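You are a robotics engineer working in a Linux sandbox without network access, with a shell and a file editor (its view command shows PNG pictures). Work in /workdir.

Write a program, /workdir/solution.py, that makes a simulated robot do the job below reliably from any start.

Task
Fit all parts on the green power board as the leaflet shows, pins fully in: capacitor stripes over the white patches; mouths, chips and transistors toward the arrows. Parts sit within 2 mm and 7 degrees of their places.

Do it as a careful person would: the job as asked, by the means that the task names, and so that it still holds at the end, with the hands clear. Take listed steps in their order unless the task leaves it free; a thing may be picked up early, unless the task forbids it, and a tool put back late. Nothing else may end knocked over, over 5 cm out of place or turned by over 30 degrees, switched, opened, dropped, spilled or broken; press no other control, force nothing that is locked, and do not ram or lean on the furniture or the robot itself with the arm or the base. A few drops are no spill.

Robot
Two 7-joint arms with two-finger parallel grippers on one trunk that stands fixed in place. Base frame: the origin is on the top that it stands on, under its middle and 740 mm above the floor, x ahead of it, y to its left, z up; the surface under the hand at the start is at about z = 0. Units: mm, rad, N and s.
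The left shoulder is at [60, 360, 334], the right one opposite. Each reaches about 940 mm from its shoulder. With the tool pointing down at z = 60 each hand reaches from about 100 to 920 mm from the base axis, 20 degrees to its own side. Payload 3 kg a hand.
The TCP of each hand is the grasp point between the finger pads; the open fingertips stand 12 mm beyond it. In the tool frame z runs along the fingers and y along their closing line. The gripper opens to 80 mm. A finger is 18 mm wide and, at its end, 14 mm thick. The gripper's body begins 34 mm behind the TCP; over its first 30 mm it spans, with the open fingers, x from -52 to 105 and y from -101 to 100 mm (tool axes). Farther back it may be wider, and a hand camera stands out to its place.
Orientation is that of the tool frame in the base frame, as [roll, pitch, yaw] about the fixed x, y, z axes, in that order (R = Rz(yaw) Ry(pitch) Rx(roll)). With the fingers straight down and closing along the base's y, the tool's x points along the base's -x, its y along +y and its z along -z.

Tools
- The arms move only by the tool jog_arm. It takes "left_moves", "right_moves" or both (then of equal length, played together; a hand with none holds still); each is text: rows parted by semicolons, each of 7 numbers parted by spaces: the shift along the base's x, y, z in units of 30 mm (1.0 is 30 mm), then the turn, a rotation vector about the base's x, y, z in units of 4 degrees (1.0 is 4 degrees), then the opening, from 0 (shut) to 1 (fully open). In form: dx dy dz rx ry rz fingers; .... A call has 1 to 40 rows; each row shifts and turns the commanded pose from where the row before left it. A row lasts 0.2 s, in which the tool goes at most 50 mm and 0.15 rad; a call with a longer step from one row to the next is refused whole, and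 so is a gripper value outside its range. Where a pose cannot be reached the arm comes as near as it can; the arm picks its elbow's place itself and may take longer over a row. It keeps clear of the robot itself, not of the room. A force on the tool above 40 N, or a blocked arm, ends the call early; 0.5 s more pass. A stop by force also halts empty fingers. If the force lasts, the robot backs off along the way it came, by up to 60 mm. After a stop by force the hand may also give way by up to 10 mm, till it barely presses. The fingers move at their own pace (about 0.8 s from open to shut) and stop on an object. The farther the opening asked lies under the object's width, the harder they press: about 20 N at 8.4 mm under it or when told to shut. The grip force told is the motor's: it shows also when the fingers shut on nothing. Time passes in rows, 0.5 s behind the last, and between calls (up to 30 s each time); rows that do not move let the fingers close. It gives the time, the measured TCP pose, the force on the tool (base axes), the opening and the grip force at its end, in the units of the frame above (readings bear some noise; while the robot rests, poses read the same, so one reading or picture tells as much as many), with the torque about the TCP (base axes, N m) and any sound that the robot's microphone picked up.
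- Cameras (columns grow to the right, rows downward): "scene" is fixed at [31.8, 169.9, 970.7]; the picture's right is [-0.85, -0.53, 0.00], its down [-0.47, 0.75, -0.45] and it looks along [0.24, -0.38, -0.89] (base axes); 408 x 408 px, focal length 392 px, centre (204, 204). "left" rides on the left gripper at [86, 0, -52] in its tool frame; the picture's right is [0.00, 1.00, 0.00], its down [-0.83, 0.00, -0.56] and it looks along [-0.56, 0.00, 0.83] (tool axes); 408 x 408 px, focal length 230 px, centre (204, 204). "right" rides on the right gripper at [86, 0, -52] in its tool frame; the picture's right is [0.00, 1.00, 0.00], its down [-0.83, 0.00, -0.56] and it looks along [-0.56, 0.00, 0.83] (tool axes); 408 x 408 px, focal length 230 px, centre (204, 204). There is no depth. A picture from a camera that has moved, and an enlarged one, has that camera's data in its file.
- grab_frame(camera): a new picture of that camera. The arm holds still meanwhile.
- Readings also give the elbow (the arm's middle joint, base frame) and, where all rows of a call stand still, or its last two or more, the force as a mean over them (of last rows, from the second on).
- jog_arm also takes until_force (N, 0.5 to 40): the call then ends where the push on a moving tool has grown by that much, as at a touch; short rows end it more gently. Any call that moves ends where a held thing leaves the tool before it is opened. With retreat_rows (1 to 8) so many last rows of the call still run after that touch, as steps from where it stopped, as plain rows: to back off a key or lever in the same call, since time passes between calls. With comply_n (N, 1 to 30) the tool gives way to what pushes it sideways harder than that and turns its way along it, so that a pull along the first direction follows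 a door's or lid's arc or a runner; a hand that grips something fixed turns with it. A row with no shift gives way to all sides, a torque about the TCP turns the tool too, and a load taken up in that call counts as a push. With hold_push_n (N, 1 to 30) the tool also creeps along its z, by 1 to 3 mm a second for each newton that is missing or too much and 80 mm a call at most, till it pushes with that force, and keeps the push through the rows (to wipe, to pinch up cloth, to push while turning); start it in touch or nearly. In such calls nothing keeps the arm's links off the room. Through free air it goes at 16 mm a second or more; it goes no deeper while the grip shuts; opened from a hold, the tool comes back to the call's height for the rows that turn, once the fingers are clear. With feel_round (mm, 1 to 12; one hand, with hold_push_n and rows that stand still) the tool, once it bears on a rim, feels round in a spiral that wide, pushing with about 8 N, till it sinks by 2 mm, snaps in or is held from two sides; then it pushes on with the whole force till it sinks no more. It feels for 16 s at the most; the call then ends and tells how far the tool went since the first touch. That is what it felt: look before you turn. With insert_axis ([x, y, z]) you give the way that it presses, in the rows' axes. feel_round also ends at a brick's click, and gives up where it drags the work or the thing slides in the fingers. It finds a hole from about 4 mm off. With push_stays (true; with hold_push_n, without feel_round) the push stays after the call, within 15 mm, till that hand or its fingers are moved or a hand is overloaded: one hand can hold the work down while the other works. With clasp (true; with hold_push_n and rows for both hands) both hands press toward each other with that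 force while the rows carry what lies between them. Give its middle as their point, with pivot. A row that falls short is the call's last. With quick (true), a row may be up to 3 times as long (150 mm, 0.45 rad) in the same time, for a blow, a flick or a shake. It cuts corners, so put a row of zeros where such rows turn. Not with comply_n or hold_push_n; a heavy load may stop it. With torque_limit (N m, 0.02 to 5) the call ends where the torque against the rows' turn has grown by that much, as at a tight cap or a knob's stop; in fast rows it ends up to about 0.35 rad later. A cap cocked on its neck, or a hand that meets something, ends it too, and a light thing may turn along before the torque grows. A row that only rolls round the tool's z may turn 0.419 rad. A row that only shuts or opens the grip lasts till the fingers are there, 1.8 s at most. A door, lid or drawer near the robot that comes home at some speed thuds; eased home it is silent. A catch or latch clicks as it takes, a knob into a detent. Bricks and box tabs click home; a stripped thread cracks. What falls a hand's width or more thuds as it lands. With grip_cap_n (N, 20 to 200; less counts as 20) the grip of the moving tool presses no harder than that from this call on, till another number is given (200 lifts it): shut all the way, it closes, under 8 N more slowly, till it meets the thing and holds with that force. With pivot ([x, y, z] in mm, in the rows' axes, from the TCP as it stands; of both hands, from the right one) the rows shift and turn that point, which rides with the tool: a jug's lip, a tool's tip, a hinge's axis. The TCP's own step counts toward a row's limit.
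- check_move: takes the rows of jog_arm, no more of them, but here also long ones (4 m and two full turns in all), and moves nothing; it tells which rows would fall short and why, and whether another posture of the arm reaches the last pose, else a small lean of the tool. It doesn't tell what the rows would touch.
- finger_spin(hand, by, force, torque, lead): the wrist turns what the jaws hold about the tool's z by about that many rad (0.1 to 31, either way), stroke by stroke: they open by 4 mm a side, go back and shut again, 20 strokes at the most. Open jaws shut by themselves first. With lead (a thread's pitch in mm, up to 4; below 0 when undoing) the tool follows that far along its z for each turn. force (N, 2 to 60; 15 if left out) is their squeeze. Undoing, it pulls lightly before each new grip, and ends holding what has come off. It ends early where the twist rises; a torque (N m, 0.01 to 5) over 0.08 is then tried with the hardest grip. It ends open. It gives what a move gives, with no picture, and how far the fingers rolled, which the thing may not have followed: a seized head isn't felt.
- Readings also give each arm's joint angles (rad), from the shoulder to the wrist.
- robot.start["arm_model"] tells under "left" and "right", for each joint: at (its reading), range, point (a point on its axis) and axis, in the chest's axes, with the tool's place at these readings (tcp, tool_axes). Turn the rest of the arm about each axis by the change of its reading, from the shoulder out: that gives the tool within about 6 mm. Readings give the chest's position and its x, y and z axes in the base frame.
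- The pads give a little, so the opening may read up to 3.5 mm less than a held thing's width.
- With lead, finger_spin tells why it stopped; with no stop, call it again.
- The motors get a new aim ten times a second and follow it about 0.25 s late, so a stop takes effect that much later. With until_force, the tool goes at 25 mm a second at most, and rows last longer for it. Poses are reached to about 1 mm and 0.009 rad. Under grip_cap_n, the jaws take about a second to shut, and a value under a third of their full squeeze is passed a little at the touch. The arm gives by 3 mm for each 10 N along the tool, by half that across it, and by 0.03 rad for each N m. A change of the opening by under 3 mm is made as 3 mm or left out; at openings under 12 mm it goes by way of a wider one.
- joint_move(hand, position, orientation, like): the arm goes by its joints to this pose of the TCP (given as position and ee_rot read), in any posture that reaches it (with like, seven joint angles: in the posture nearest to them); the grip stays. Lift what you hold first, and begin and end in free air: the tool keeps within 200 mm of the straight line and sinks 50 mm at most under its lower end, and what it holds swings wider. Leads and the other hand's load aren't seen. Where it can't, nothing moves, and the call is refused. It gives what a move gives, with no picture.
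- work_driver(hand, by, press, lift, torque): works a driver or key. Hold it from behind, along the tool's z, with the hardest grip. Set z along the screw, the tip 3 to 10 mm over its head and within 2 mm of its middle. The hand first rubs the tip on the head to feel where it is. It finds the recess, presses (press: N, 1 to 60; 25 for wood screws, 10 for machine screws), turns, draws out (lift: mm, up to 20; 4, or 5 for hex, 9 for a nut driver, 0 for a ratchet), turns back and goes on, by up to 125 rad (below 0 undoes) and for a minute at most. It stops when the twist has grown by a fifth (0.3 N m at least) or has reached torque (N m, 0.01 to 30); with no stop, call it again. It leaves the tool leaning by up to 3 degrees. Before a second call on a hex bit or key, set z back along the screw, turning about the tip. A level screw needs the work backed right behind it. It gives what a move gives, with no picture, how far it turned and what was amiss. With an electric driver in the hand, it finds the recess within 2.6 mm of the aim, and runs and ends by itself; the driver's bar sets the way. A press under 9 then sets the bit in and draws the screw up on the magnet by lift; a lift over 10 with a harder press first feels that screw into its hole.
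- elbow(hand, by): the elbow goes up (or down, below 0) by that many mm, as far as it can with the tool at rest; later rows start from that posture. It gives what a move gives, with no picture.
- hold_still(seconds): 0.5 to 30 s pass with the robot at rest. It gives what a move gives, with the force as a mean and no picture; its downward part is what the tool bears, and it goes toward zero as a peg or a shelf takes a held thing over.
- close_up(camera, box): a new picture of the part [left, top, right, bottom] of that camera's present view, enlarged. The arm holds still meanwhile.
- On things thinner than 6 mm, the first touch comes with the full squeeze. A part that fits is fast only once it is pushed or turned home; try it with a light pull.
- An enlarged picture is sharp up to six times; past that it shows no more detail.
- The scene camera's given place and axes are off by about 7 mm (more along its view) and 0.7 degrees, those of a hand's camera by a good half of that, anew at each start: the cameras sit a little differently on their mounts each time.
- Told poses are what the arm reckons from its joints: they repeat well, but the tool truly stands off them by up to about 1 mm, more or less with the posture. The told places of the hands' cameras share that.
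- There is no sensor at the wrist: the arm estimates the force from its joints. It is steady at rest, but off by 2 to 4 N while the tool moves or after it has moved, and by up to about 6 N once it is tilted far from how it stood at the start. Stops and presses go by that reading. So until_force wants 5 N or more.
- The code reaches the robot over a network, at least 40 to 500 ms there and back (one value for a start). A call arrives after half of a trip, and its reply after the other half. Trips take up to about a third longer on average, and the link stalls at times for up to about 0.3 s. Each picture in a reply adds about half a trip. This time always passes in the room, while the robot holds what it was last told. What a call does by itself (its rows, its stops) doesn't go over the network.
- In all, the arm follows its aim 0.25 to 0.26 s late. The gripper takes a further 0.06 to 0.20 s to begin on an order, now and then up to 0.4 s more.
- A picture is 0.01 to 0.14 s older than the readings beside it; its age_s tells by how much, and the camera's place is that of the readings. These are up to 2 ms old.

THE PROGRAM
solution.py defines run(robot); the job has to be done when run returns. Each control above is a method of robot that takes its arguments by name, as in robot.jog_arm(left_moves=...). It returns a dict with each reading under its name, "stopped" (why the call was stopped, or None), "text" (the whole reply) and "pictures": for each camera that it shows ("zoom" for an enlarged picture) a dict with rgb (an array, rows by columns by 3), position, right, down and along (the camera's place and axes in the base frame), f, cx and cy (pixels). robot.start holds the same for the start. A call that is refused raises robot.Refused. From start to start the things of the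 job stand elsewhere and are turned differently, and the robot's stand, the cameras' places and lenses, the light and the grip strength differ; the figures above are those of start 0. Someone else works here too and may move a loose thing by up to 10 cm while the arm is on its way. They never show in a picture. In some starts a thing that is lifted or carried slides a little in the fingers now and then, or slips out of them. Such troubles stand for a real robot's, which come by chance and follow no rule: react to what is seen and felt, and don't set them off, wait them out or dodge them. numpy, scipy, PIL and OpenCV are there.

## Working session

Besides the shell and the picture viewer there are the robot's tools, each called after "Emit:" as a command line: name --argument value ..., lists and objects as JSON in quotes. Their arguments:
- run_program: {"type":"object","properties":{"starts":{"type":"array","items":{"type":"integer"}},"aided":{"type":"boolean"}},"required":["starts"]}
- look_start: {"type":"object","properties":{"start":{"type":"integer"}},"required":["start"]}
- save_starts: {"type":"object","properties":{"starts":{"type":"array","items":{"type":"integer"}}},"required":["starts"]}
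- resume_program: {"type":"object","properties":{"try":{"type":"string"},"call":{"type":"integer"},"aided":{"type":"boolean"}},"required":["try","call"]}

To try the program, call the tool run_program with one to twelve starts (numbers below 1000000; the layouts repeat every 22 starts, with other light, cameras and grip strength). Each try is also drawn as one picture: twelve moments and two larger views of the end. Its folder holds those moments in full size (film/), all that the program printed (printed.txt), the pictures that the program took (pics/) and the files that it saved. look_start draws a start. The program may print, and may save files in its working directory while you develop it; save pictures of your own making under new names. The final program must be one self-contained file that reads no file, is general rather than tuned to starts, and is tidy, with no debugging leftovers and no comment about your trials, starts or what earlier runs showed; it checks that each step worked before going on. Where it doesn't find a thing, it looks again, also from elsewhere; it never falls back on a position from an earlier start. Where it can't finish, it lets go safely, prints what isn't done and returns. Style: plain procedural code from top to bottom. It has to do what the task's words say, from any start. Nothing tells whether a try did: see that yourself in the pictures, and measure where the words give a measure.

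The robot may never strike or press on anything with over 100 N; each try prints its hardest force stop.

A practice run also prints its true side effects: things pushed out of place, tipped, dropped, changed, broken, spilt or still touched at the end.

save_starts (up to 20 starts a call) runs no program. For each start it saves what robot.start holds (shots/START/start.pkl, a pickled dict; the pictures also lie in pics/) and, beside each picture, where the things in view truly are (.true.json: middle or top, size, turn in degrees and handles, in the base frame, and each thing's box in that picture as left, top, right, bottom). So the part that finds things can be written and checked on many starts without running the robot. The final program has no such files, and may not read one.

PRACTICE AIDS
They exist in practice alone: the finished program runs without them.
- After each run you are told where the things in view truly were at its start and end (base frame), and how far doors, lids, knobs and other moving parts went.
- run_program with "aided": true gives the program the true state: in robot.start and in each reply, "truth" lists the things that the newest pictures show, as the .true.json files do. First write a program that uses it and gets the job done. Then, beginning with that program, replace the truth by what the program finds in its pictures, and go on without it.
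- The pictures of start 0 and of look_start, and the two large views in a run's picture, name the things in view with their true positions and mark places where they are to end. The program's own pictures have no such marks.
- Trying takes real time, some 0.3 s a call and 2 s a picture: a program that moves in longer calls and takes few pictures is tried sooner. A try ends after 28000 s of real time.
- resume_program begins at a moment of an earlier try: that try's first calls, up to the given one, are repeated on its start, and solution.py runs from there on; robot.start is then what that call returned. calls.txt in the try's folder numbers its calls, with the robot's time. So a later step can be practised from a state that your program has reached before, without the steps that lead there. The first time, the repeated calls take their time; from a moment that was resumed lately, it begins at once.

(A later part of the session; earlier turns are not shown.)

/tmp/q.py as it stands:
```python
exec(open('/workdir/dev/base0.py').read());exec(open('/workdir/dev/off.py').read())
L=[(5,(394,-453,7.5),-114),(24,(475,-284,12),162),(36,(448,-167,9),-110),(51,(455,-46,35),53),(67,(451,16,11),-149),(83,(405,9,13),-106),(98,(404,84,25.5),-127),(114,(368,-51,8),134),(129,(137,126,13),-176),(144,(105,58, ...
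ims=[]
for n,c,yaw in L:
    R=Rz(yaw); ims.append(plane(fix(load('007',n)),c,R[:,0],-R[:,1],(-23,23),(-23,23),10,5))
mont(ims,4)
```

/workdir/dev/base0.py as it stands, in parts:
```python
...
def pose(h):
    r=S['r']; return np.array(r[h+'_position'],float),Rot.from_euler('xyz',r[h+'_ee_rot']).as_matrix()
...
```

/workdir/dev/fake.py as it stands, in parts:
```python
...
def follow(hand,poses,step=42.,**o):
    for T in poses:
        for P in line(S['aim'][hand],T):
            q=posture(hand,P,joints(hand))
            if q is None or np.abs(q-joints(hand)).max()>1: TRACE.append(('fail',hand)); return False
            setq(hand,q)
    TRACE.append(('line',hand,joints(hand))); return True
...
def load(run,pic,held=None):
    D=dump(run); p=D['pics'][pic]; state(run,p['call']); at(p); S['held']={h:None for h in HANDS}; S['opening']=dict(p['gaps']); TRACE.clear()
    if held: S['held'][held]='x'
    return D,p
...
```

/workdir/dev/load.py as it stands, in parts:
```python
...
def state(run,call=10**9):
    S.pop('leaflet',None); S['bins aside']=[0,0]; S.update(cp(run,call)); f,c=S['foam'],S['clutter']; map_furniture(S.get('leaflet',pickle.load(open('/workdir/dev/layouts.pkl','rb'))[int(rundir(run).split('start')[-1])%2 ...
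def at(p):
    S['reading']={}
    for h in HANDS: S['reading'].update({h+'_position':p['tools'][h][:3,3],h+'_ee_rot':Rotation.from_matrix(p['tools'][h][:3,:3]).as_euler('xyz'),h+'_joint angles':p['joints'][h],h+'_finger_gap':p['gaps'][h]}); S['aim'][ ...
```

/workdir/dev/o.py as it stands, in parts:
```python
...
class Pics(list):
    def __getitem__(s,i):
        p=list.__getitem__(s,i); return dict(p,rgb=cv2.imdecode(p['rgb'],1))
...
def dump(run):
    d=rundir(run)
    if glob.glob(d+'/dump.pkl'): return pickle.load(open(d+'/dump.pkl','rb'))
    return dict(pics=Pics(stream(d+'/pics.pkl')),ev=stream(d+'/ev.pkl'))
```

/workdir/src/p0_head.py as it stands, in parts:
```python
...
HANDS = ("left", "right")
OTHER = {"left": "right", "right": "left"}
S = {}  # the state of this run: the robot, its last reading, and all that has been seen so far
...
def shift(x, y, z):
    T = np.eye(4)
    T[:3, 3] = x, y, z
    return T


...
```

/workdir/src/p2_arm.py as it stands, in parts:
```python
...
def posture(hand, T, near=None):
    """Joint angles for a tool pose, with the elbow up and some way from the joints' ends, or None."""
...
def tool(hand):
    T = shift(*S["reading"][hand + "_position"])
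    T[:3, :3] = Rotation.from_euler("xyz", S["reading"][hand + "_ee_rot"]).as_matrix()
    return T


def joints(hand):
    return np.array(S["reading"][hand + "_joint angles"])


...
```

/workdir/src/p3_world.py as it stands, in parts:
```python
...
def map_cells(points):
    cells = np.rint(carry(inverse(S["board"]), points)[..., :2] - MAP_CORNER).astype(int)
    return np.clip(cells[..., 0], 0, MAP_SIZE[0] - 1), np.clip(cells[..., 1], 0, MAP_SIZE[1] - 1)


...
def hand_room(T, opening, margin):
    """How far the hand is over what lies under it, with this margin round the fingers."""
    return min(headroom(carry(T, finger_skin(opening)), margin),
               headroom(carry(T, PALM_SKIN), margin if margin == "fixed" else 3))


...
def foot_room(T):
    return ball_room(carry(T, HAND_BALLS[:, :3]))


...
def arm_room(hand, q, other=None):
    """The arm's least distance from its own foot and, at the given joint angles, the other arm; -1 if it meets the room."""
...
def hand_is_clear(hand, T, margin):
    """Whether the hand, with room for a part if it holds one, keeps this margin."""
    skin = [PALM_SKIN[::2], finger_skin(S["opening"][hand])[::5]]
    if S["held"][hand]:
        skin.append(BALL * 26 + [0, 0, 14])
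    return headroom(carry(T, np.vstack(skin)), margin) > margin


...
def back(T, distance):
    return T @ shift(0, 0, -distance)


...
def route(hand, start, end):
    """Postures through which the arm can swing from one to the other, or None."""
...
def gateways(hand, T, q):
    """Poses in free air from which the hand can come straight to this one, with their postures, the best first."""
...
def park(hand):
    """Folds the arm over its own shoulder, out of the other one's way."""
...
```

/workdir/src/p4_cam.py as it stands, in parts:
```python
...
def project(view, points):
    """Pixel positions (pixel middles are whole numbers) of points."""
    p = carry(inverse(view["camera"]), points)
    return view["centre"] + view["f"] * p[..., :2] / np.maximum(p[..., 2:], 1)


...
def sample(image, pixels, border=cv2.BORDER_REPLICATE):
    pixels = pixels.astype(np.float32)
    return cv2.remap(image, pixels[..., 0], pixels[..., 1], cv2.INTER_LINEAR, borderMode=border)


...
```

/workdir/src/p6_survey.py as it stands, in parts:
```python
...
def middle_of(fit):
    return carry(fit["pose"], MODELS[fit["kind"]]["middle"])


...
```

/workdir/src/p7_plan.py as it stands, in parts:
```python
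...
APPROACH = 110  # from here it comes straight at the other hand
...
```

```bash
cd /workdir; cat dev/fake.py; cat dev/o.py; cat src/p1_data.py | sed -n 25,65p; grep -n "" runs/031_start45/log.txt | sed -n '/ 539 /,/ 543 /p' | cut -c1-170 | head -30
```

```text
exec(open('/workdir/dev/load.py').read())
TRACE=[]
def setq(h,q):
    T=forward(h,q)[0]; S['reading'].update({h+'_position':T[:3,3],h+'_ee_rot':Rotation.from_matrix(T[:3,:3]).as_euler('xyz'),h+'_joint angles':np.array(q)}); S['aim'][h]=T
def follow(hand,poses,step=42.,**o):
    for T in poses:
        for P in line(S['aim'][hand],T):
            q=posture(hand,P,joints(hand))
            if q is None or np.abs(q-joints(hand)).max()>1: TRACE.append(('fail',hand)); return False
            setq(hand,q)
    TRACE.append(('line',hand,joints(hand))); return True
def swing(hand,end): TRACE.append(('swing',hand,joints(hand),end)); setq(hand,end); return True
def load(run,pic,held=None):
    D=dump(run); p=D['pics'][pic]; state(run,p['call']); at(p); S['held']={h:None for h in HANDS}; S['opening']=dict(p['gaps']); TRACE.clear()
    if held: S['held'][held]='x'
    return D,p
def bf(p): return carry(inverse(S['board']),p).round()
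import pickle,sys,glob,zlib,numpy as np,cv2
np.set_printoptions(precision=2,suppress=True,linewidth=170)
def show(im,n='a'): cv2.imwrite(f'/workdir/v/{n}.png',np.clip(im,0,255).astype(np.uint8)[...,::-1] if im.ndim==3 else np.clip(im,0,255).astype(np.uint8))
def mont(ims,cols,n='a'):
    ims=list(ims)
    while len(ims)%cols: ims.append(ims[0]*0)
    show(np.vstack([np.hstack(ims[i:i+cols]) for i in range(0,len(ims),cols)]),n)
def stream(path):
    out=[]
    with open(path,'rb') as f:
        while True:
            try: out.append(pickle.load(f))
            except Exception: return out
class Pics(list):
    def __getitem__(s,i):
        p=list.__getitem__(s,i); return dict(p,rgb=cv2.imdecode(p['rgb'],1))
def rundir(run): return glob.glob(f'/workdir/runs/{run}')[0] if glob.glob(f'/workdir/runs/{run}') else glob.glob(f'/workdir/runs/{run}*')[0]
def cps(run): return sorted(int(f.split('/cp')[-1][:-4]) for f in glob.glob(rundir(run)+'/cp*.pkl'))
def cp(run,call=10**9): return pickle.loads(zlib.decompress(open(rundir(run)+'/cp%d.pkl'%max([c for c in cps(run) if c<=call] or cps(run)[:1]),'rb').read()))
def dump(run):
    d=rundir(run)
    if glob.glob(d+'/dump.pkl'): return pickle.load(open(d+'/dump.pkl','rb'))
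    return dict(pics=Pics(stream(d+'/pics.pkl')),ev=stream(d+'/ev.pkl'))
    "film capacitor": [(-11, 0), (11, 0)],
    "fuse holder": [(-11, 0), (11, 0)],
    "orange terminal": [(-4, 0), (4, 0)],
    "green terminal": [(-8, 0), (0, 0), (8, 0)],
    "drum inductor": [(-5, 0), (5, 0)],
    "small capacitor": [(0, -4), (0, 4)],
    "control card": [(-12, 0), (-4, 0), (12, 0)],
    "transformer": [(-12, 14), (0, 14), (12, 14), (-10, -14), (10, -14)],
    "ring choke": [(-10, -6), (-10, 6), (10, -6), (10, 6)],
    "large capacitor": [(0, -5), (0, 5)],
    "heat sink": [(-12.6, 0), (12.6, 0)],
}

# What stands on the bench, in the board's frame: x from, to, y from, to, height.
FURNITURE = [
    (-140, 140, -75, 75, 25), (-121, 121, -75, 75, BOARD_TOP),  # the board's carrier
    (585, 700, -560, 560, 2000), (-900, 700, 452, 560, 2000),  # walls
]
BINS = [(-407, 330, 2, 100), (423, 330, -2, 75)]  # x, y, turn, and the room that each has to its outer side
BIN = [(-74, 74, -118, 118, 129), (-55, 55, -118, 104, 75)]  # its walls, and its low front and inside
LEAFLET = (210, 265, 60)  # half its width, its height, and the angle at which it leans back from its lower edge
NEXT_LEAFLET = (shift(-818, 250, 0), 30)  # that of the next workplace: its pose, and by how much that may be off
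MAP_CORNER = np.array([-900, -560])
MAP_SIZE = (1600, 1120)
MAST = (-60, 0, 68)  # x, y and radius, in the base frame
# The plate under each arm's foot, and the housing on it: half of the outline round the arm's axis, and the height.
FOOT = [([(25, 69), (7, 93), (-8, 96), (-115, 76), (-155, 55)], 22), ([(0, 72), (-150, 50)], 120)]

# The hand as boxes in the tool frame; a finger's y counts from its pad.
FINGER = [(-9, 9, 0, 14, -1, 12), (-9.5, 9.5, 0, 18, -8, -1), (-10, 10, 4, 22, -15, -8), (-10.5, 10.5, 9, 25, -34, -15)]
PALM = [(-19, 19, -102, 102, -108, -34), (-53, -19, -17, 17, -81, -42), (72, 109, -14, 14, -84, -47),
        (19, 80, -5, 5, -99, -70), (-45, 45, -95, 45, -160, -108)]
ARM_RADII = np.array([90, 62, 62, 60, 60, 60, 62, 65, 60, 60, 65, 62, 72, 55, 62, 55, 48, 40, 45, 42, 24, 28])
# What the robot keeps clear of its arms' feet: balls round the hand, as x, y, z and radius.
HAND_BALLS = np.array([(0, -78, -57, 37), (0, 0, -57, 37), (0, 78, -57, 37), (96, 0, -54, 21),
                       (0, -22, -34, 56), (0, 22, -34, 56), (0, 0, -140, 78)])
ARM_MARGIN = 3
JOINT_MARGIN = 0.06  # rad
TUCKED = np.array([0, -1.3, 0, 2.7, 0, 1.74, 0])  # the joint angles of an arm that waits
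ROUND = ("drum inductor", "small capacitor", "large capacitor")
EITHER_WAY = ("film capacitor", "fuse holder", "drum inductor", "ring choke")
217: 539  869   measure_held [pic94 pic95 pic96] -> {l seat w16 c0.7 0.0 -0.3 24.2 sl2 cl-91}   
218: 539  869   own_fit -> <orange  0 -0 14 t179 s117 c0.92 e0.60 p0.00>   
219: 539  869  inspect -> {l seat w16 c0.7 0.0 -0.3 24.2 sl2 cl-91} g14.8/60.0 N41 p94-96 
220: 540  872    travel left (274 -229 102) -> False   
221: 540  872    travel left (273 -203 102) -> False   
222: 540  872    travel left (273 -178 102) -> False   
223: 540  872    travel left (272 -152 102) -> False   
224: 540  872   sight_place -> (272 -152 22)   
225: 540  872   travel left (272 -152 90) -> False   
226: 540  872  set_in 4 -> False   
227: 540  872    travel left (406 216 158) -> False   
228: 540  872   meet left -> False   
229: 540  872    travel left (409 216 158) -> False   
230: 540  872   meet left -> False   
231: 540  872    travel left (410 216 158) -> False   
232: 540  872   meet left -> False   
233: 540  872    travel left (410 216 159) -> False   
234: 540  872   meet left -> False   
235: 540  872  inspect -> None g14.8/60.0 N41  
236: 540  872   travel left (440 -60 74) -> False   
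237: 540  872   travel left (440 -120 74) -> False   
238: 540  872   travel left (440 -180 74) -> False   
239: 540  872   travel left (500 -60 74) -> False   
240: 540  872   travel left (500 120 74) -> False   
241: 541  884   follow l False M0.17 7 off [ 0.5  0.  72.7] F [-0.3, -0.5, 2.5] 
242: 543  886  put_down -> None   
```

```bash
cd /workdir; export OMP_NUM_THREADS=1; grep -n "def state\|def at" -A8 dev/*.py | head -30; cat > dev/t8.py <<'E'
exec(open('/workdir/dev/fake.py').read())
for run,pic,h,goal in (('031_start45',96,'left',(274,-229,102)),('031_start63',46,'left',(320,-352,93)),('031_start56',155,'left',(316,-102,101))):
    D,p=load(run,pic,h); o=OTHER[h]
    follow(o,[back(S['aim'][o],APPROACH)]); S['opening'][o]=60
    print(run,'holder',joints(h),'other',joints(o))
    print(' park',park(o),'clear',hand_is_clear(h,S['aim'][h],20),hand_is_clear(h,shift(0,0,-15)@S['aim'][h],20), tool(h)[:3,2], 'room',arm_room(h,joints(h),joints(o)))
    g=gateways(h,S['aim'][h],joints(h)); print(' exits',[(x[0][:3,3].round(),x[1]) for x in g])
    e=[x for x in D['ev'] if x[0]=='travel' and x[3]>=p['call']][:5]
    for x in e:
        T=x[1][1]; q=posture(h,T); print('  goal',T[:3,3].round(),q,q is not None and arm_room(h,q,joints(o)))
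        if q is not None:
            en=gateways(h,T,q); print('   entries',[(x[0][:3,3].round(),x[1]) for x in en][:2]); 
            if g and en: print('   route',route(h,g[0][1],en[0][1]))
E
python3 dev/t8.py
```

```text
dev/load.py:21:def state(run,call=10**9):
dev/load.py-22-    S.pop('leaflet',None); S['bins aside']=[0,0]; S.update(cp(run,call)); f,c=S['foam'],S['clutter']; map_furniture(S.get('leaflet',pickle.load(open('/workdir/dev/layouts.pkl','rb'))[int(rundir(run).split('start')[-1])%22]['leaflet']),5); S.update(foam=f,clutter=c); map_heights()
dev/load.py:23:def at(p):
dev/load.py-24-    S['reading']={}
dev/load.py-25-    for h in HANDS: S['reading'].update({h+'_position':p['tools'][h][:3,3],h+'_ee_rot':Rotation.from_matrix(p['tools'][h][:3,:3]).as_euler('xyz'),h+'_joint angles':p['joints'][h],h+'_finger_gap':p['gaps'][h]}); S['aim'][h]=p['tools'][h]
031_start45 holder [-0.18  0.1   0.1   2.7   1.38  1.26  2.07] other [ 0.82  0.03  0.08  2.3   0.7   0.5  -1.24]
 park True clear True False [ 0.   -0.94 -0.34] room 155.71339001275243
 exits []
  goal [ 274. -229.  102.] [ 1.23  0.56 -0.    1.9  -0.01  0.7  -0.34] 73.79170423150151
   entries [(array([ 274., -229.,  102.]), array([ 1.23,  0.56, -0.  ,  1.9 , -0.01,  0.7 , -0.34])), (array([ 274., -229.,  132.]), array([ 1.23,  0.5 , -0.  ,  1.9 , -0.01,  0.76, -0.35]))]
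  goal [ 273. -203.  102.] [ 1.22  0.5  -0.    2.   -0.02  0.66 -0.36] 90.6847719762255
   entries [(array([ 273., -203.,  132.]), array([ 1.22,  0.44, -0.  ,  2.  , -0.02,  0.72, -0.36])), (array([ 273., -204.,  132.]), array([ 1.22,  0.45, -0.  ,  2.  , -0.02,  0.72, -0.36]))]
  goal [ 273. -178.  102.] [ 1.2   0.45 -0.01  2.1  -0.02  0.62 -0.37] 108.22423276065919
   entries [(array([ 273., -178.,  132.]), array([ 1.2 ,  0.39, -0.  ,  2.1 , -0.02,  0.68, -0.37])), (array([ 272., -178.,  132.]), array([ 1.2 ,  0.39, -0.  ,  2.1 , -0.02,  0.68, -0.37]))]
  goal [ 272. -152.  102.] [ 1.19  0.4  -0.01  2.19 -0.02  0.58 -0.38] 126.88529519252816
   entries [(array([ 272., -152.,  132.]), array([ 1.18,  0.33, -0.  ,  2.19, -0.02,  0.64, -0.39])), (array([ 272., -153.,  132.]), array([ 1.19,  0.33, -0.  ,  2.19, -0.02,  0.64, -0.38]))]
  goal [ 272. -152.   90.] [ 1.19  0.42 -0.01  2.19 -0.02  0.55 -0.38] 125.80642077943034
   entries [(array([ 272., -152.,  120.]), array([ 1.18,  0.36, -0.  ,  2.19, -0.02,  0.62, -0.38])), (array([ 272., -153.,  120.]), array([ 1.19,  0.36, -0.  ,  2.19, -0.02,  0.62, -0.38]))]
031_start63 holder [-1.54  1.11  1.31  2.87 -0.04  0.67 -3.  ] other [ 1.17 -0.3  -0.06  2.76 -0.02  0.16 -0.01]
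 park True clear True True [-0.4  -0.85 -0.34] room 85.3661618549809
 exits [(array([311., 156., 155.]), array([-1.54,  1.11,  1.31,  2.87, -0.04,  0.67, -3.  ])), (array([311., 156., 185.]), array([-1.63,  1.16,  1.4 ,  2.89, -0.1 ,  0.72, -2.88])), (array([323., 181., 165.]), array([-1.64,  1.14,  1.33,  2.84, -0.11,  0.78, -2.95]))]
  goal [ 320. -352.   93.] [ 1.22  0.97 -0.    1.2  -0.01  0.99 -0.32] 63.89523651064502
   entries [(array([ 320., -352.,  123.]), array([ 1.22,  0.92, -0.  ,  1.2 , -0.01,  1.03, -0.32])), (array([ 320., -352.,  123.]), array([ 1.22,  0.92, -0.  ,  1.2 , -0.01,  1.03, -0.32]))]
   route None
  goal [ 320. -327.   93.] [ 1.21  0.88 -0.    1.36 -0.01  0.91 -0.33] 66.2005970055084
   entries [(array([ 320., -327.,  123.]), array([ 1.21,  0.83, -0.  ,  1.37, -0.01,  0.95, -0.33])), (array([ 320., -328.,  123.]), array([ 1.21,  0.83, -0.  ,  1.37, -0.01,  0.95, -0.33]))]
   route None
  goal [ 320. -303.   93.] [ 1.2   0.8  -0.    1.5  -0.01  0.85 -0.35] 71.60288582977927
   entries [(array([ 320., -303.,  123.]), array([ 1.2 ,  0.75, -0.  ,  1.51, -0.01,  0.89, -0.35])), (array([ 320., -303.,  123.]), array([ 1.2 ,  0.75, -0.  ,  1.5 , -0.01,  0.89, -0.34]))]
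   route None
  goal [ 320. -278.   93.] [ 1.19  0.73 -0.    1.62 -0.01  0.79 -0.36] 79.80424999775298
   entries [(array([ 320., -278.,  123.]), array([ 1.19,  0.68, -0.  ,  1.63, -0.01,  0.84, -0.36])), (array([ 320., -278.,  123.]), array([ 1.19,  0.68, -0.  ,  1.63, -0.01,  0.84, -0.36]))]
   route None
  goal [ 320. -278.   81.] [ 1.19  0.76 -0.    1.62 -0.01  0.77 -0.36] 76.12612383628212
   entries [(array([ 320., -278.,  111.]), array([ 1.19,  0.7 , -0.  ,  1.63, -0.01,  0.82, -0.36])), (array([ 320., -278.,  111.]), array([ 1.19,  0.7 , -0.  ,  1.63, -0.01,  0.82, -0.36]))]
   route None
031_start56 holder [-1.84  1.62  1.13  2.77 -0.87  0.64 -3.64] other [ 0.81  0.03  0.09  2.29  0.7   0.5  -1.23]
 park True clear True True [-0.   -0.94 -0.34] room 91.65952791384476
 exits [(array([410., 214., 158.]), array([-1.84,  1.62,  1.13,  2.77, -0.87,  0.64, -3.64])), (array([410., 214., 188.]), array([-1.87,  1.65,  1.2 ,  2.79, -0.87,  0.69, -3.56])), (array([410., 242., 168.]), array([-1.95,  1.66,  1.17,  2.76, -0.85,  0.77, -3.65]))]
  goal [ 316. -102.  101.] [1.06 0.34 0.   2.3  0.01 0.5  0.01] 169.9781748281173
   entries [(array([ 316., -102.,  131.]), array([1.06, 0.27, 0.  , 2.3 , 0.01, 0.57, 0.01])), (array([ 316., -102.,  131.]), array([1.06, 0.27, 0.  , 2.3 , 0.01, 0.57, 0.01]))]
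   route None
  goal [301. -79. 101.] [1.06 0.28 0.   2.4  0.01 0.46 0.01] 179.02174982565845
   entries [(array([301., -79., 131.]), array([1.07, 0.21, 0.  , 2.4 , 0.01, 0.53, 0.01])), (array([301., -78., 131.]), array([1.07, 0.21, 0.  , 2.4 , 0.01, 0.53, 0.01]))]
   route None
  goal [286. -55. 101.] [1.07 0.23 0.   2.49 0.01 0.43 0.01] 190.16591347475554
   entries [(array([286., -55., 131.]), array([1.07, 0.15, 0.  , 2.49, 0.01, 0.5 , 0.01])), (array([287., -55., 131.]), array([1.07, 0.15, 0.  , 2.49, 0.01, 0.5 , 0.01]))]
   route None
  goal [272. -32. 101.] [1.07 0.17 0.   2.58 0.01 0.39 0.01] 203.2113465048099
   entries [(array([272., -32., 131.]), array([1.07, 0.08, 0.  , 2.58, 0.01, 0.47, 0.01])), (array([272., -32., 131.]), array([1.07, 0.08, 0.  , 2.58, 0.01, 0.47, 0.01]))]
   route None
  goal [272. -32.  89.] [1.07 0.21 0.   2.58 0.01 0.36 0.01] 200.576671978462
   entries [(array([272., -32., 149.]), array([1.07, 0.04, 0.  , 2.58, 0.01, 0.53, 0.02])), (array([272., -32., 149.]), array([1.07, 0.04, 0.  , 2.58, 0.01, 0.53, 0.01]))]
   route None
```

```bash
cd /workdir; export OMP_NUM_THREADS=1; cat > dev/t9.py <<'E'
exec(open('/workdir/dev/fake.py').read())
import collections
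for run,pics,h in (('031_start45',(92,94,96),'left'),('031_start63',(42,44,46),'left'),('031_start56',(151,153,155),'left')):
    for pic in pics:
        D,p=load(run,pic,h); print(run,pic,joints(h),tool(h)[:3,3].round(),tool(h)[:3,2])
print(S['arms']['left']['range'].T)
D,p=load('031_start45',96,'left'); h='left'; T=tool(h); q=joints(h); park('right')
for d in (30,60,100):
    g=shift(0,0,d)@T; a=posture(h,g,q); print(hand_is_clear(h,shift(0,0,-15)@g,20),foot_room(g),hand_room(g,15,1),hand_room(T,15,1),a)
# statistics of the roll
for run in sorted(glob.glob('runs/031_*')):
    D=dump(run.split('/')[-1]); out=[]
    for e in D['ev']:
        if e[0]=='inspect' and e[7]-e[6]==3:
            a,b=[list.__getitem__(D['pics'],e[6]+i) for i in (0,2)]; h=a['hand']; d=b['joints'][h]-a['joints'][h]
            out.append('%.1f/%.1f%s'%(np.abs(d[:6]).max(),b['joints'][h][6],'!' if abs(a['joints'][h][2])>.6 else ''))
    print(run[-2:],' '.join(o for o in out if float(o[:3])>.35 or '!' in o),len(out))
E
python3 dev/t9.py
```

```text
031_start45 92 [-0.24 -0.02  0.08  2.72  1.23  1.24  0.46] [410. 257. 180.] [ 0.   -0.91 -0.42]
031_start45 94 [-0.2   0.1   0.13  2.7   1.37  1.26  0.36] [410. 216. 159.] [-0.   -0.94 -0.34]
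031_start45 96 [-0.18  0.1   0.1   2.7   1.38  1.26  2.07] [410. 217. 158.] [ 0.   -0.94 -0.34]
031_start63 42 [ 0.72 -0.23  0.02  2.77  1.05  0.45 -0.19] [360.  74. 202.] [-0.   -0.5  -0.87]
031_start63 44 [ 0.17  0.07 -0.03  2.76  1.18  1.33 -1.25] [311. 156. 155.] [-0.4  -0.85 -0.34]
031_start63 46 [-1.54  1.11  1.31  2.87 -0.04  0.67 -3.  ] [311. 156. 155.] [-0.4  -0.85 -0.34]
031_start56 151 [-0.28 -0.01  0.12  2.72  1.23  1.25 -2.15] [410. 257. 180.] [-0.   -0.91 -0.42]
031_start56 153 [-0.24  0.1   0.17  2.7   1.38  1.25 -2.52] [410. 214. 158.] [-0.   -0.94 -0.34]
031_start56 155 [-1.84  1.62  1.13  2.77 -0.87  0.64 -3.64] [410. 214. 158.] [-0.   -0.94 -0.34]
[[-2.86 -1.73 -2.86  0.1  -2.86 -0.58 -3.65]
 [ 2.86  1.73  2.86  3.04  2.86  3.12  2.08]]
True 212.12243617647766 91.67853825801235 61.67853825801235 None
True 224.75258918793367 121.67853825801234 61.67853825801235 None
True 224.75258918793367 161.67853825801234 61.67853825801235 None
44 2.8/-3.6 2.7/-3.6 1.9/-2.7 2.7/-3.6 2.7/-3.6 1.9/-3.2 2.8/-3.5 2.7/-3.6 2.8/-3.6 2.7/-3.6 2.0/-3.2 2.5/-3.5 18
45 0.8/-1.7 1.5/-3.0 0.7/-1.9 1.4/-2.9 0.7/-1.8 0.7/-1.8 2.4/-3.6 0.4/1.2 0.7/-1.9 0.8/-1.8 0.4/-0.3 0.7/-0.5 0.6/-0.7 1.8/-3.4 0.4/-0.4 25
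48 2.7/-3.6 0.5/2.1 1.4/-3.1 2.7/-3.6 0.4/2.1 2.7/-3.6 21
52 2.7/-3.6 2.7/-3.7 2.7/-3.7 2.8/-3.6 0.5/2.1 1.8/-2.5 1.3/2.1 2.5/-3.3 2.4/-3.4 2.7/-3.6 2.7/-3.6 2.6/-3.7 2.6/-3.7 0.4/2.1 2.6/-3.7 2.7/-3.7 2.6/-3.7 2.6/-3.7 2.6/-3.7 2.6/-3.7 2.6/-3.7 26
53 0.4/-0.2 0.4/-0.2 0.5/-0.4 0.5/-0.2 0.5/-0.2 1.4/2.1 18
54 2.6/-3.7 2.6/-3.7 2.7/-3.7 2.4/-3.3 2.0/-2.7 1.5/2.1 2.4/-3.4 1.9/-2.7 2.5/-3.5 19
55 2.7/-3.6 2.7/-3.6 2.7/-3.6 1.9/-3.0 1.9/-2.7 1.9/-3.5 2.7/-3.6 2.7/-3.6 2.7/-3.6 2.7/-3.6 0.6/-3.6 20
56 0.8/-1.7 0.4/-0.4 0.7/-1.9 0.4/1.2 1.7/-3.0 0.6/-1.9 2.0/-3.5 2.2/-3.6 0.7/-1.8 2.2/-3.6 21
58 2.6/-3.7 2.7/-3.6 1.2/2.1 2.4/-3.4 1.3/2.1 2.8/-3.6 2.7/-3.6 2.8/-3.6 2.3/-3.5 20
61 1.4/2.1 1.4/2.1 2.6/-2.9 0.5/-0.4 1.4/2.1 0.4/-0.2 2.6/-2.9 1.4/2.1 21
62 0.6/-1.9 0.6/-1.9 0.4/1.2 4
63 1.1/-2.9 1.1/-2.9 1.7/-3.0 1.6/-3.0 1.6/-3.0 1.6/-3.0 1.7/-3.0 1.6/-3.0 1.6/-3.0 1.6/-3.0 1.7/-3.0 1.6/-3.0 1.6/-3.0 1.6/-3.0 1.7/-3.0 1.6/-3.1 1.5/-3.1 1.1/-2.9 1.5/-3.1 2.1/-3.6 0.6/2.1 1.5/2.1 0.5/2.1 2.1/-3.6 0.7/0.0 2.1/-3.6 0.9/-3.6! 1.1/-2.8 29
```

```bash
cd /workdir; export OMP_NUM_THREADS=1; python3 dev/l.py 54:5:0:34 62:4:0:30 62:5:0:8 62:0:0:30 48:12:0:40
```

```text
## 54:5:0:34 59
510 ===== 5 green terminal | 513 EX <120 -106 9 t86 s290 c0.97 e0.79 p0.90> T:d3 dz1 t90 p89 | 513 G {l HO w24+10 c1.8 z0 sl90 cl90} | 516 LA <120 -106 7 t90 s576 c0.95 e0.76 p0.87> T:d3 dz-0 t90 p90 | 516 G {l HO w24+10 c1.8 z-1 sl100 cl90} | 519 TH T g23.2/60.2 N31 | 526 MH [91 92] {l HO w24+10 c1.8 z-2 sl99 cl89} | 529 TH T g23.2/12.2 N31 | 531 hand_over {r seat w13 c0.5 z20 sl0 cl180} g32.2/12.2 N31 p91 | 539 MH [93 94 95] {r seat w13 c0.5 z18 sl2 cl-180} | 653 peck F | 654 set_in 5 F p96 | 663 MH [98 99 100] {r seat w13 c0.5 z18 sl2 cl180} | 773 peck F | 774 set_in 5 F p101 | 783 MH [102 103 104] {r seat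 w13 c0.5 z18 sl2 cl-180} | 894 peck F | 895 set_in 5 F p105 | 904 MH [106 107 108] {r seat w13 c0.5 z18 sl2 cl-180} | 1015 peck F | 1016 set_in 5 F p109 | 1021 PD | 1024 EX <442 -155 7 t87 s249 c0.93 e0.69 p0.61> T:d2 dz-0 t90 p110 | 1024 G {l HO w24+10 c1.6 z8 sl110 cl90} | 1030 LA <441 -155 7 t90 s472 c0.96 e0.66 p0.73> T:d3 dz-0 t90 p111 | 1030 G {l HO w24+10 c1.5 z6 sl110 cl90} | 1033 TH T g23.2/23.2 N31 | 1040 MH [112 113] {l HO w24+10 c1.5 z5 sl110 cl90} | 1043 TH T g23.2/12.2 N31 | 1045 hand_over {r seat w13 c0.5 z20 sl0 cl180} g32.2/12.2 N31 p112 | 1053 MH [114 115 116] {r seat w13 c0.5 z18 sl1 cl-180} | 1164 peck F | 1165 set_in 5 F p117 | 1174 MH [119 120 121] {r seat w13 c0.5 z18 sl2 cl180}
## 62:4:0:30 93
361 ===== 4 orange terminal | 363 EX <280 -204 7 t86 s193 c0.92 e0.75 p0.87> T:d2 dz-0 t90 p80 | 363 G None | 365 EX <280 -204 7 t87 s194 c0.91 e0.76 p0.87> T:d2 dz-0 t90 p81 | 365 G None | 367 EX <318 -209 14 t90 s335 c0.90 e0.38 p0.24> T:d226 dz7 t90 p82 | 367 G {l moveR w45+10 c4.9 z17 sl90 cl-91} | 373 LA <319 -209 12 t89 s693 c0.94 e0.49 p09> T:d226 dz5 t90 p83 | 373 G {l moveR w46+10 c5.5 z18 sl89 cl-88} | 377 TH T g40.6/28.1 N18 | 385 PD | 385 make_room (280 -204 7) None p82 cpu11 | 388 EX <281 -204 7 t87 s193 c0.90 e0.76 p0.90> T:d2 dz-0 t90 p84 | 388 G {l move w16+6 c4.8 z8 sl100 cl-90} | 392 LA <281 -204 7 t90 s217 c0.55 e0.43 p0.93> T:d2 dz-0 t90 p85 | 392 G {l move w16+6 c4.8 z8 sl100 cl-90} | 395 TH F g35.7/28.1 N43 | 398 EX <280 -204 7 t87 s194 c0.90 e0.76 p0.91> T:d2 dz-0 t90 p86 | 398 G {l move w16+6 c5.1 z3 sl75 cl-90} | 402 LA <281 -204 7 t87 s272 c0.68 e0.51 p0.91> T:d2 dz-0 t90 p87 | 402 G {l move w16+6 c5.1 z3 sl75 cl-90} | 405 TH F g35.4/28.1 N43 | 408 EX <281 -208 7 t88 s174 c0.85 e0.66 p0.90> T:d3 dz-1 t90 p88 | 408 G {l move w16+7 c5.2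 z14 sl120 cl-90} | 408 REFUSED joint_move left [ 279. -228. 114.] it found no way there; nothing moved | 412 LA None T:d3 dz-1 t90 p89 | 415 EX <240 -190 23 t44 s59 c0.61 e0.30 p00> T:d6 dz2 t7 p90 | 415 G {l move w2+10 c4.0 z29 sl45 cl-0} | 419 LA <240 -190 24 t41 s93 c0.63 e0.29 p00> T:d6 dz2 t7 p91 | 419 G {l move w2+10 c4.1 z29 sl45 cl-0}
## 62:5:0:8 107
507 ===== 5 green terminal | 509 EX <440 0 7 t89 s285 c0.94 e0.75 p0.90> T:d2 dz-0 t90 p120 | 509 G {l HO w24+10 c1.5 z-1 sl100 cl90} | 514 LA None T:d2 dz-0 t90 p121 | 517 EX <481 39 7 t90 s500 c1.00 e1.00 p00> None T:d129 dz0 t90 p122 | 519 EX <403 -63 18 t1 s173 c0.93 e0.42 p00> T:d7 dz-3 t20 p123 | 519 G {l move w25+10 c4.2 z35 sl0 cl-60} | 523 LA None T:d7 dz-3 t20 p124
## 62:0:0:30 32
43 ===== 0 relay | 45 EX <431 23 11 t0 s104 c0.66 e0.58 p00> T:d0 dz-5 t0 p18 | 45 G {l seat w13+10 c0 z15 sl0 cl-0} | 49 LA None T:d89 dz1 t90 p19 | 52 EX <495 38 7 t88 s287 c0.94 e0.76 p0.90> T:d2 dz-0 t90 p20 | 52 G {l move w24+10 c4.1 z12 sl90 cl90} | 56 LA <495 38 7 t88 s585 c0.95 e0.74 p0.89> T:d2 dz-0 t90 p21 | 56 G {l move w24+10 c4.1 z10 sl90 cl90} | 59 TH T g22.9/80 N43 | 67 PD | 67 make_room (431 23 11) None p20 | 69 EX <431 23 11 t0 s500 c1.00 e1.00 p00> None T:d89 dz1 t90 p22 | 73 EX <429 110 6 t90 s189 c0.78 e0.31 p0.86> T:d3 dz-1 t90 p24 | 73 G {l move w29+10 c4.3 z16 sl75 cl90} | 77 LA <428 110 7 t91 s432 c0.82 e0.40 p0.91> T:d3 dz-0 t90 p25 | 77 G {l move w29+10 c4.4 z16 sl75 cl90} | 80 TH T g28.1/80 N43 | 86 PD | 88 EX <440 61 6 t91 s190 c0.80 e0.28 p0.87> T:d3 dz-1 t90 p26 | 88 G {l HO w29+10 c1.1 z9 sl100 cl90} | 92 LA <439 61 7 t92 s423 c0.80 e0.43 p0.88> T:d2 dz-0 t90 p27 | 92 G {l HO w29+10 c1.1 z9 sl100 cl90} | 95 TH T g28.1/80 N42 | 103 MH [28 29] {l HO w29+10 c1.1 z8 sl98 cl90} | 106 TH T g28.1/11.9 N43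 | 108 hand_over {r seat w13 c0.4 z25 sl0 cl180} g37.1/11.9 N42 p28 | 116 MH [30 31 32] {r seat w13 c0.4 z26 sl1 cl-180} | 129 peck T | 132 set_in 0 T p33 | 133 sits 0 36 T
## 48:12:0:40 67
816 ===== 12 control card | 818 EX <318 -534 12 t92 s346 c0.84 e0.40 p0.58> T:d2 dz3 t97 p173 | 818 G {r HO w32+10 c3.1 z-4 sl100 cl-90} | 822 LA <316 -534 8 t98 s644 c0.88 e0.55 p0.71> T:d4 dz-1 t97 p174 | 822 G {r moveR w40+10 c5.9 z13 sl100 cl64} | 826 LA <319 -533 8 t96 s867 c0.96 e0.62 p0.90> T:d1 dz-1 t97 p175 | 826 G {r moveR w40+10 c5.5 z14 sl96 cl73} | 830 TH T g59.7/37.7 N20 | 839 PD | 841 EX <440 -0 9 t90 s500 c1.00 e1.00 p00> None T:d75 dz-143 t92 p176 | 859 survey None p178 | 889 survey None p187 | 908 survey None p196 cpu9 | 910 EX <318 -416 12 t90 s31 c0.86 e0.84 p00> None T:d75 dz-142 t93 p204 | 936 survey None p205 cpu9 | 940 EX <488 288 4 t90 s28 c0.90 e0.76 p00> None T:d75 dz-142 t93 p214 | 942 EX <274 324 4 t91 s37 c0.90 e0.75 p00> None T:d74 dz-142 t93 p215 | 944 EX <180 -25 4 t90 s29 c0.87 e0.77 p00> None T:d75 dz-142 t92 p216 | 949 EX <608 -312 17 t150 s75 c0.64 e0.47 p01> T:d97 dz-74 t92 p217 | 949 G None | 956 EX <596 -298 16 t178 s89 c0.87 e0.46 p0.33> T:d15 dz-104 t95 p219 | 956 G None | 965 EX <603 -300 25 t163 s133 c0.82 e0.33 p0.12> T:d18 dz-96 t95 p221 | 965 G None | 965 make_room (603 -300 25) None | 973 EX <596 -299 16 t180 s89 c0.92 e0.49 p0.23> T:d15 dz-104 t94 p223 | 973 G None | 975 EX <490 -283 20 t0 s343 c0.90 e0.61 p00> T:d1 dz-0 t0 p225 | 975 G {r move w28+10 c4.0 z21 sl0 cl-0} | 980 LA <489 -282 20 t0 s626 c0.77 e0.46 p00> T:d1 dz-0 t0 p226 | 980 G {r move w28+10 c4.0 z21 sl0 cl-0} | 983 TH F g59.7/38.3 N0 | 983 make_room (596 -299 16) None p225 | 989 EX <600 -300 17 t179 s73 c0.78 e0.45 p0.20> T:d159 dz15 t100 p227 | 989 G None | 989 make_room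 (600 -300 17) None | 997 EX <599 -299 17 t180 s83 c0.91 e0.52 p0.11> T:d157 dz15 t100 p229 | 997 G None | 997 make_room (599 -299 17) None | 1005 EX <600 -299 21 t179 s90 c0.89 e0.52 p0.27> T:d158 dz19 t100 p231
```

```bash
cd /workdir; export OMP_NUM_THREADS=1; cat dev/q.py; cat > dev/t10.py <<'E'
exec(open('/workdir/dev/fake.py').read())
# t10.py run:call ... : the state at the choose_grip event nearest to a call; map pictures
ims=[]
for a in sys.argv[1:]:
    run,call=a.split(':'); run=run if '_' in run else sorted(glob.glob('/workdir/runs/*_start'+run))[-1].split('/')[-1]; call=int(call); D=dump(run)
    e=min([e for e in D['ev'] if e[0]=='choose_grip'],key=lambda e:abs(e[3]-call)); state(run,e[3]+3); at(list.__getitem__(D['pics'],e[6]-1)); kind,pose=e[1][:2]; S['held']={h:None for h in HANDS}
    c=middle_of(dict(kind=kind,pose=pose)); print(a,kind,c.round(),pose[:3,2].round(2),'fitted',len(S['fitted']))
    xs,ys=np.meshgrid(c[0]+np.arange(150,-150,-1),c[1]+np.arange(150,-150,-1),indexing='ij'); P=np.stack([xs,ys,0*xs],-1); H=S['heights'][0][map_cells(P)]
    im=cv2.applyColorMap(np.clip(np.sqrt(H)*20,0,255).astype(np.uint8),cv2.COLORMAP_JET); cv2.circle(im,(150,150),8,(255,255,255),1)
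    best=(1e9,None)
    for j in range(e[6]):
        p=list.__getitem__(D['pics'],j); px=project(p,c); d=np.abs(px-np.array(cv2.imdecode(p['rgb'],1).shape[1::-1])/2).max()/50-(p['tag'] in(None,'survey'))*20-j/100
        if d<best[0] and p['camera'][2,3]>200 and p['f']<900: best=d,j
    p=D['pics'][best[1]]; ph=sample(p['rgb'],project(p,P+[0,0,8]),cv2.BORDER_CONSTANT).astype(np.uint8)
    ims.append(np.hstack([im,ph[...,::-1],cv2.resize(D['pics'][e[6]-1]['rgb'][...,::-1],(300,300))]))
cv2.imwrite('v/a.png',np.vstack(ims))
E
python3 dev/t10.py 44:1293
```

```text
exec(open('/workdir/dev/o.py').read())
# q.py COLS run:n run:n ... ; run:tag picks all pics with that tag
ims=[]; cols=int(sys.argv[1]); sz=min(408,1224//cols); Ds={}
for a in sys.argv[2:]:
    run,ns=a.split(':'); D=Ds.setdefault(run,None) or dump(run); Ds[run]=D
    for n in ns.split(','):
        idx=[int(n)] if n.isdigit() else list(range(int(n.split('-')[0]),int(n.split('-')[1])+1)) if n[0].isdigit() else [i for i,p in enumerate(list.__iter__(D['pics'])) if p['tag']==n]
        for i in idx:
            p=D['pics'][i]; im=cv2.resize((255*(p['rgb']/255.)**.75).astype(np.uint8),(sz,sz),interpolation=cv2.INTER_AREA)
            cv2.putText(im,'%s:%d %s %s'%(run.split('start')[-1],i,p['hand'][0],p['tag']),(2,14),0,.5,(255,255,0)); ims.append(im)
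mont(ims[:30],cols)
44:1293 heat sink [ 179. -349.    7.] [-0.17 -0.99 -0.  ] fitted 18
```

View /workdir/v/a.png

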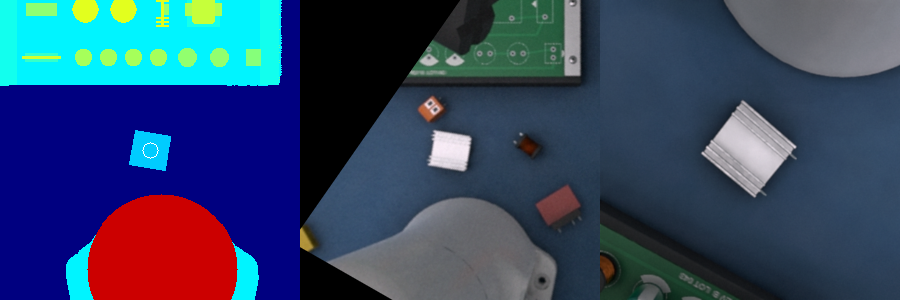

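```bash
cd /workdir; export OMP_NUM_THREADS=1; python3 dev/l.py 53:11:0:50 56:16:0:60; grep -h "STOP" runs/031_start{48,52,58}/log.txt | cut -c1-200; grep -B6 -A3 "40 N\|force" runs/031_start48/log.txt | cut -c1-150 | head -30;  python3 dev/t10.py 53:900 56:1190
```

```text
## 53:11:0:50 49
966 ===== 11 small capacitor | 971 EX <510 497 8 t90 s147 c0.88 e0.38 p0.95> T:d1 dz-0 t90 p193 | 971 G None cpu10 | 973 EX <440 507 13 t90 s146 c0.53 e0.35 p03> T:d216 dz-0 t90 p194 | 973 G {l moveR w36+10 c8.6 z27 sl90 cl-49} | 978 LA None T:d216 dz-0 t90 p195 | 978 make_room (510 497 8) None p194 cpu8 | 983 EX <510 498 8 t90 s149 c0.88 e0.42 p0.93> T:d2 dz-0 t90 p196 | 983 G {l push w0+80 c9.5 z-19 sl87 cl-24} cpu21 | 991 push (502 488 8) (502 442 8) | 995 EX <514 495 8 t87 s135 c0.79 e0.35 p0.98> T:d3 dz-0 t90 p197 | 995 G None cpu12 | 997 EX <439 507 12 t90 s138 c0.50 e0.31 p0.10> T:d217 dz-1 t90 p198 | 997 G {l moveR w35+6 c9.1 z29 sl90 cl-20} | 1001 LA None T:d217 dz-1 t90 p199 | 1001 make_room (514 495 8) None p198 | 1006 EX <515 495 8 t90 s129 c0.82 e0.32 p0.86> T:d3 dz-0 t90 p200 | 1006 G None cpu11 | 1008 EX <439 507 12 t90 s500 c1.00 e1.00 p00> None T:d217 dz-1 t90 p201 cpu9 | 1008 make_room (515 495 8) None p201 cpu9 | 1010 EX <514 495 8 t90 s133 c0.82 e0.35 p0.88> T:d3 dz-0 t90 p202 | 1010 G None cpu11 | 1010 make_room (514 495 8) None | 1012 EX <514 494 8 t90 s130 c0.83 e0.34 p0.81> T:d2 dz-0 t90 p203 | 1012 G {l push w0+0 c103.4 z-22 sl108 cl180} cpu15 | 1019 push (509 483 8) (498 501 8) | 1022 EX <511 511 8 t90 s139 c0.82 e0.38 p0.87> T:d3 dz-0 t90 p204 | 1022 G {l push w0+80 c9.8 z-10 sl74 cl-112} cpu20 | 1028 push (506 499 8) (506 454 8) | 1034 EX <515 507 8 t92 s133 c0.71 e0.39 p0.97> T:d3 dz0 t90 p205 | 1034 G None cpu11 | 1036 EX <515 506 8 t90 s129 c0.80 e0.30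 p0.92> T:d2 dz0 t90 p206 | 1036 G None cpu11 | 1036 make_room (515 506 8) None | 1038 EX <515 507 8 t90 s128 c0.81 e0.30 p0.90> T:d3 dz0 t90 p207 | 1038 G None cpu13 | 1038 make_room (515 507 8) None | 1040 EX <515 507 8 t90 s130 c0.81 e0.30 p0.93> T:d3 dz0 t90 p208 | 1040 G {l push w0+0 c102.9 z-28 sl114 cl53} cpu13 | 1048 push (512 494 8) (507 514 8) | 1052 EX <517 517 8 t90 s140 c0.83 e0.35 p0.92> T:d3 dz-0 t90 p209 | 1052 G None cpu11 | 1054 EX <517 516 8 t90 s131 c0.85 e0.27 p0.90> T:d3 dz-0 t90 p210 | 1054 G None cpu11 | 1054 make_room (517 516 8) None | 1056 EX <517 516 8 t90 s134 c0.83 e0.34 p0.91> T:d2 dz0 t90 p211 | 1056 G None cpu12 | 1056 make_room (517 516 8) None | 1056 RESULT 11 F 371s EX17 push4 make_room8
## 56:16:0:60 67
1133 ===== 16 large capacitor | 1135 EX <255 415 12 t89 s169 c0.57 e0.42 p01> T:d350 dz-1 t90 p231 | 1135 G {r moveR w42+7 c6.1 z15 sl100 cl71} | 1136 REFUSED joint_move right [258. 397. 94.] it found no way there; nothing moved | 1140 LA None T:d350 dz-1 t90 p232 | 1144 EX <299 411 12 t91 s164 c0.59 e0.33 p0.16> T:d309 dz-1 t90 p233 | 1144 G {r moveR w37+10 c9.5 z28 sl82 cl161} | 1149 LA None T:d309 dz-1 t90 p234 | 1149 make_room (255 415 12) None p233 | 1155 EX <571 19 13 t89 s224 c0.82 e0.36 p0.10> T:d243 dz-1 t90 p235 | 1155 G None | 1158 EX <454 480 12 t89 s232 c0.89 e0.33 p01> T:d247 dz-1 t90 p237 | 1158 G {l moveR w39+6 c8.4 z23 sl96 cl-150} | 1164 LA <454 479 12 t89 s295 c0.56 e0.26 p01> T:d246 dz-1 t90 p238 | 1164 G {l push w0+80 c6.0 z18 sl72 cl-90} | 1172 push (436 479 12) (409 463 12) | 1175 EX <430 477 13 t90 s251 c0.89 e0.41 p00> T:d257 dz-0 t90 p239 cpu10 | 1175 G {l moveR w35+6 c8.3 z29 sl98 cl-168} | 1180 LA None T:d257 dz-0 t90 p240 | 1183 EX <404 413 13 t88 s33 c0.19 e0.13 p02> None T:d224 dz-1 t90 p241 | 1185 EX <436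 418 13 t89 s182 c0.64 e0.31 p0.52> T:d206 dz-0 t90 p242 | 1185 G None | 1185 make_room (430 477 13) None p241 cpu17 | 1188 EX <568 264 12 t90 s291 c0.90 e0.53 p0.87> T:d3 dz-1 t90 p243 | 1188 G None cpu14 | 1196 shift_bin 0 44 None | 1198 EX <295 421 12 t88 s192 c0.65 e0.36 p0.44> T:d317 dz-1 t90 p244 cpu10 | 1198 G None | 1205 EX <572 -11 17 t65 s285 c0.99 e0.26 p00> T:d253 dz-22 t0 p245 | 1205 G None | 1208 EX <431 482 16 t62 s270 c0.92 e0.27 p00> T:d261 dz2 t90 p247 | 1208 G {l move w25+10 c5.2 z42 sl45 cl-120} | 1213 LA None T:d261 dz2 t90 p248 | 1217 EX <438 408 12 t91 s162 c0.59 e0.34 p09> T:d197 dz-1 t90 p249 | 1217 G {l moveR w37+6 c12.0 z25 sl110 cl-2} | 1221 LA None T:d197 dz-1 t90 p250 | 1221 make_room (431 482 16) None p249 | 1225 EX <568 263 12 t91 s307 c0.93 e0.58 p0.78> T:d2 dz-1 t90 p251 | 1225 G {l moveR w29+7 c3.2 z11 sl89 cl-14} | 1229 LA <569 263 12 t90 s537 c0.78 e0.53 p0.84> T:d2 dz-1 t90 p252 | 1229 G {l moveR w29+7 c3.2 z11 sl88 cl-14} | 1233 TH T g23.8/46.8 N28 | 1239 PD | 1242 EX <439 22 12 t90 s301 c0.92 e0.56 p0.82> T:d3 dz0 t90 p253 | 1242 G {r HO w25+10 c1.4 z0 sl90 cl180} | 1249 LA <440 22 12 t88 s573 c0.89 e0.52 p0.73> T:d3 dz0 t90 p254 | 1249 G {r HO w25+10 c1.6 z2 sl75 cl180} | 1252 TH T g34.7/23.8 N28 | 1259 MH [255 256] {r HO w25+10 c1.6 z2 sl77 cl-179} | 1262 TH T g23.8/23.8 N28 | 1264 hand_over {l seat w25 c0.1 z32 sl0 cl15} g23.8/32.8 N28 p255 | 1272 MH [257 258 259] {l seat w25 c0.1 z33 sl0 cl15} | 1273 travel left (344 -101 111) F | 1273 travel left (336 -75 111) F | 1273 travel left (328 -48 111) F | 1273 travel left (320 -22 111) F | 1273 travel left (320 -22 99) F | 1273 set_in 16 F cpu16 | 1274 REFUSED joint_move left [275. 95. 201.] it found no way there; nothing moved | 1275 REFUSED joint_move left [295. -54. 325.] it found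 no way there; nothing moved
  60  135   STOP jog_arm pry stopped in row 33 (left hand): the force on the tool passed its limit at 40 N (the readings are from after the [449. 180.  30.] [ 231. -360.  438.]
 110  208  RESULT 0 True 139s examine2 pry1 put_down1 STOP1
1407 2501     STOP joint_move inspect stopped (left hand): the arm was blocked (hand on something outside); the commanded pose is now the measured o [173. -93. 270.] [ 231. -360.  438.]
1478 2675  END [12, 17, 18] {'calibrate': 2, 'seating_grips': 18, 'examine': 62, 'choose_grip': 85, 'look_again': 36, 'take_hold': 48, 'STOP': 2, 'pry': 2, 'foam_shift': 2, 'foam_follows': 2, 'put_dow
1263 2375   STOP jog_arm take_hold stopped in row 1 (left hand): the force on the tool passed its limit at 40 N (the readings are from after the  [ 440. -102.   16.] [ 231. -360.  438.]
1398 2732  END [16, 17, 18] {'calibrate': 2, 'seating_grips': 17, 'examine': 41, 'choose_grip': 77, 'look_again': 38, 'take_hold': 50, 'measure_held': 41, 'own_fit': 58, 'inspect': 26, 'sight_place': 
 474  905   STOP jog_arm inspect stopped in row 20 (left hand): the arm was blocked (forearm on something outside); the commanded pose is now t [409.  12. 159.] [407. -41. 183.]
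 509 1001  RESULT 6 True 160s inspect2 STOP1 travel6
 522 1046   STOP jog_arm pry stopped in row 20 (right hand): the force on the tool passed its limit at 40 N (the readings are from after th [230. 359. 438.] [ 320. -428.   27.]
 605 1186  RESULT 7 True 185s examine2 pry1 put_down1 STOP1 travel1
1334 2655  END [] {'calibrate': 2, 'seating_grips': 19, 'examine': 41, 'choose_grip': 66, 'look_again': 33, 'take_hold': 46, 'measure_held': 36, 'own_fit': 56, 'inspect': 20, 'sight_place': 20, 'has_s
  44   69  --- locate relay
  48  106  examine <relay 446 175 19 t1 s86 c0.47 e0.49 p0.00> -> [[4 <relay 446 174 19 t0 s121 c0.75 e0.66 p0.00>] pic18] T:d0 dz-0 t0 p18-18 
  48  106  choose_grip -> {l pryR w29+10 c-2.3 -0.0 -0.0 13.6 sl0 cl90}   
  55  118  look_again -> <relay 447 174 19 t1 s346 c0.82 e0.63 p0.07> T:d1 dz-0 t0 p19-19 
  55  118  choose_grip -> {l pryR w29+10 c-2.3 0.0 0.0 13.4 sl1 cl90}   
  59  124  take_hold -> True g28.4/80.0 N36  
  60  135   STOP jog_arm pry stopped in row 33 (left hand): the force on the tool passed its limit at 40 N (the readings are from after the [449. 180.
  60  135   follow l False M0.09  off [-1.2 -2.7  1.5] F [-0.1, -1.7, 2.0] 
  61  138   follow l True M0.20  off [0.1 0.7 4.3] F [-4.5, 0.6, 15.9] 
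  61  138  pry -> None g28.4/80.0 N36  
53:900 small capacitor [184. 219.   8.] [-0.98 -0.19 -0.  ] fitted 10
56:1190 large capacitor [568. 264.  12.] [-0.78  0.63 -0.01] fitted 16
```

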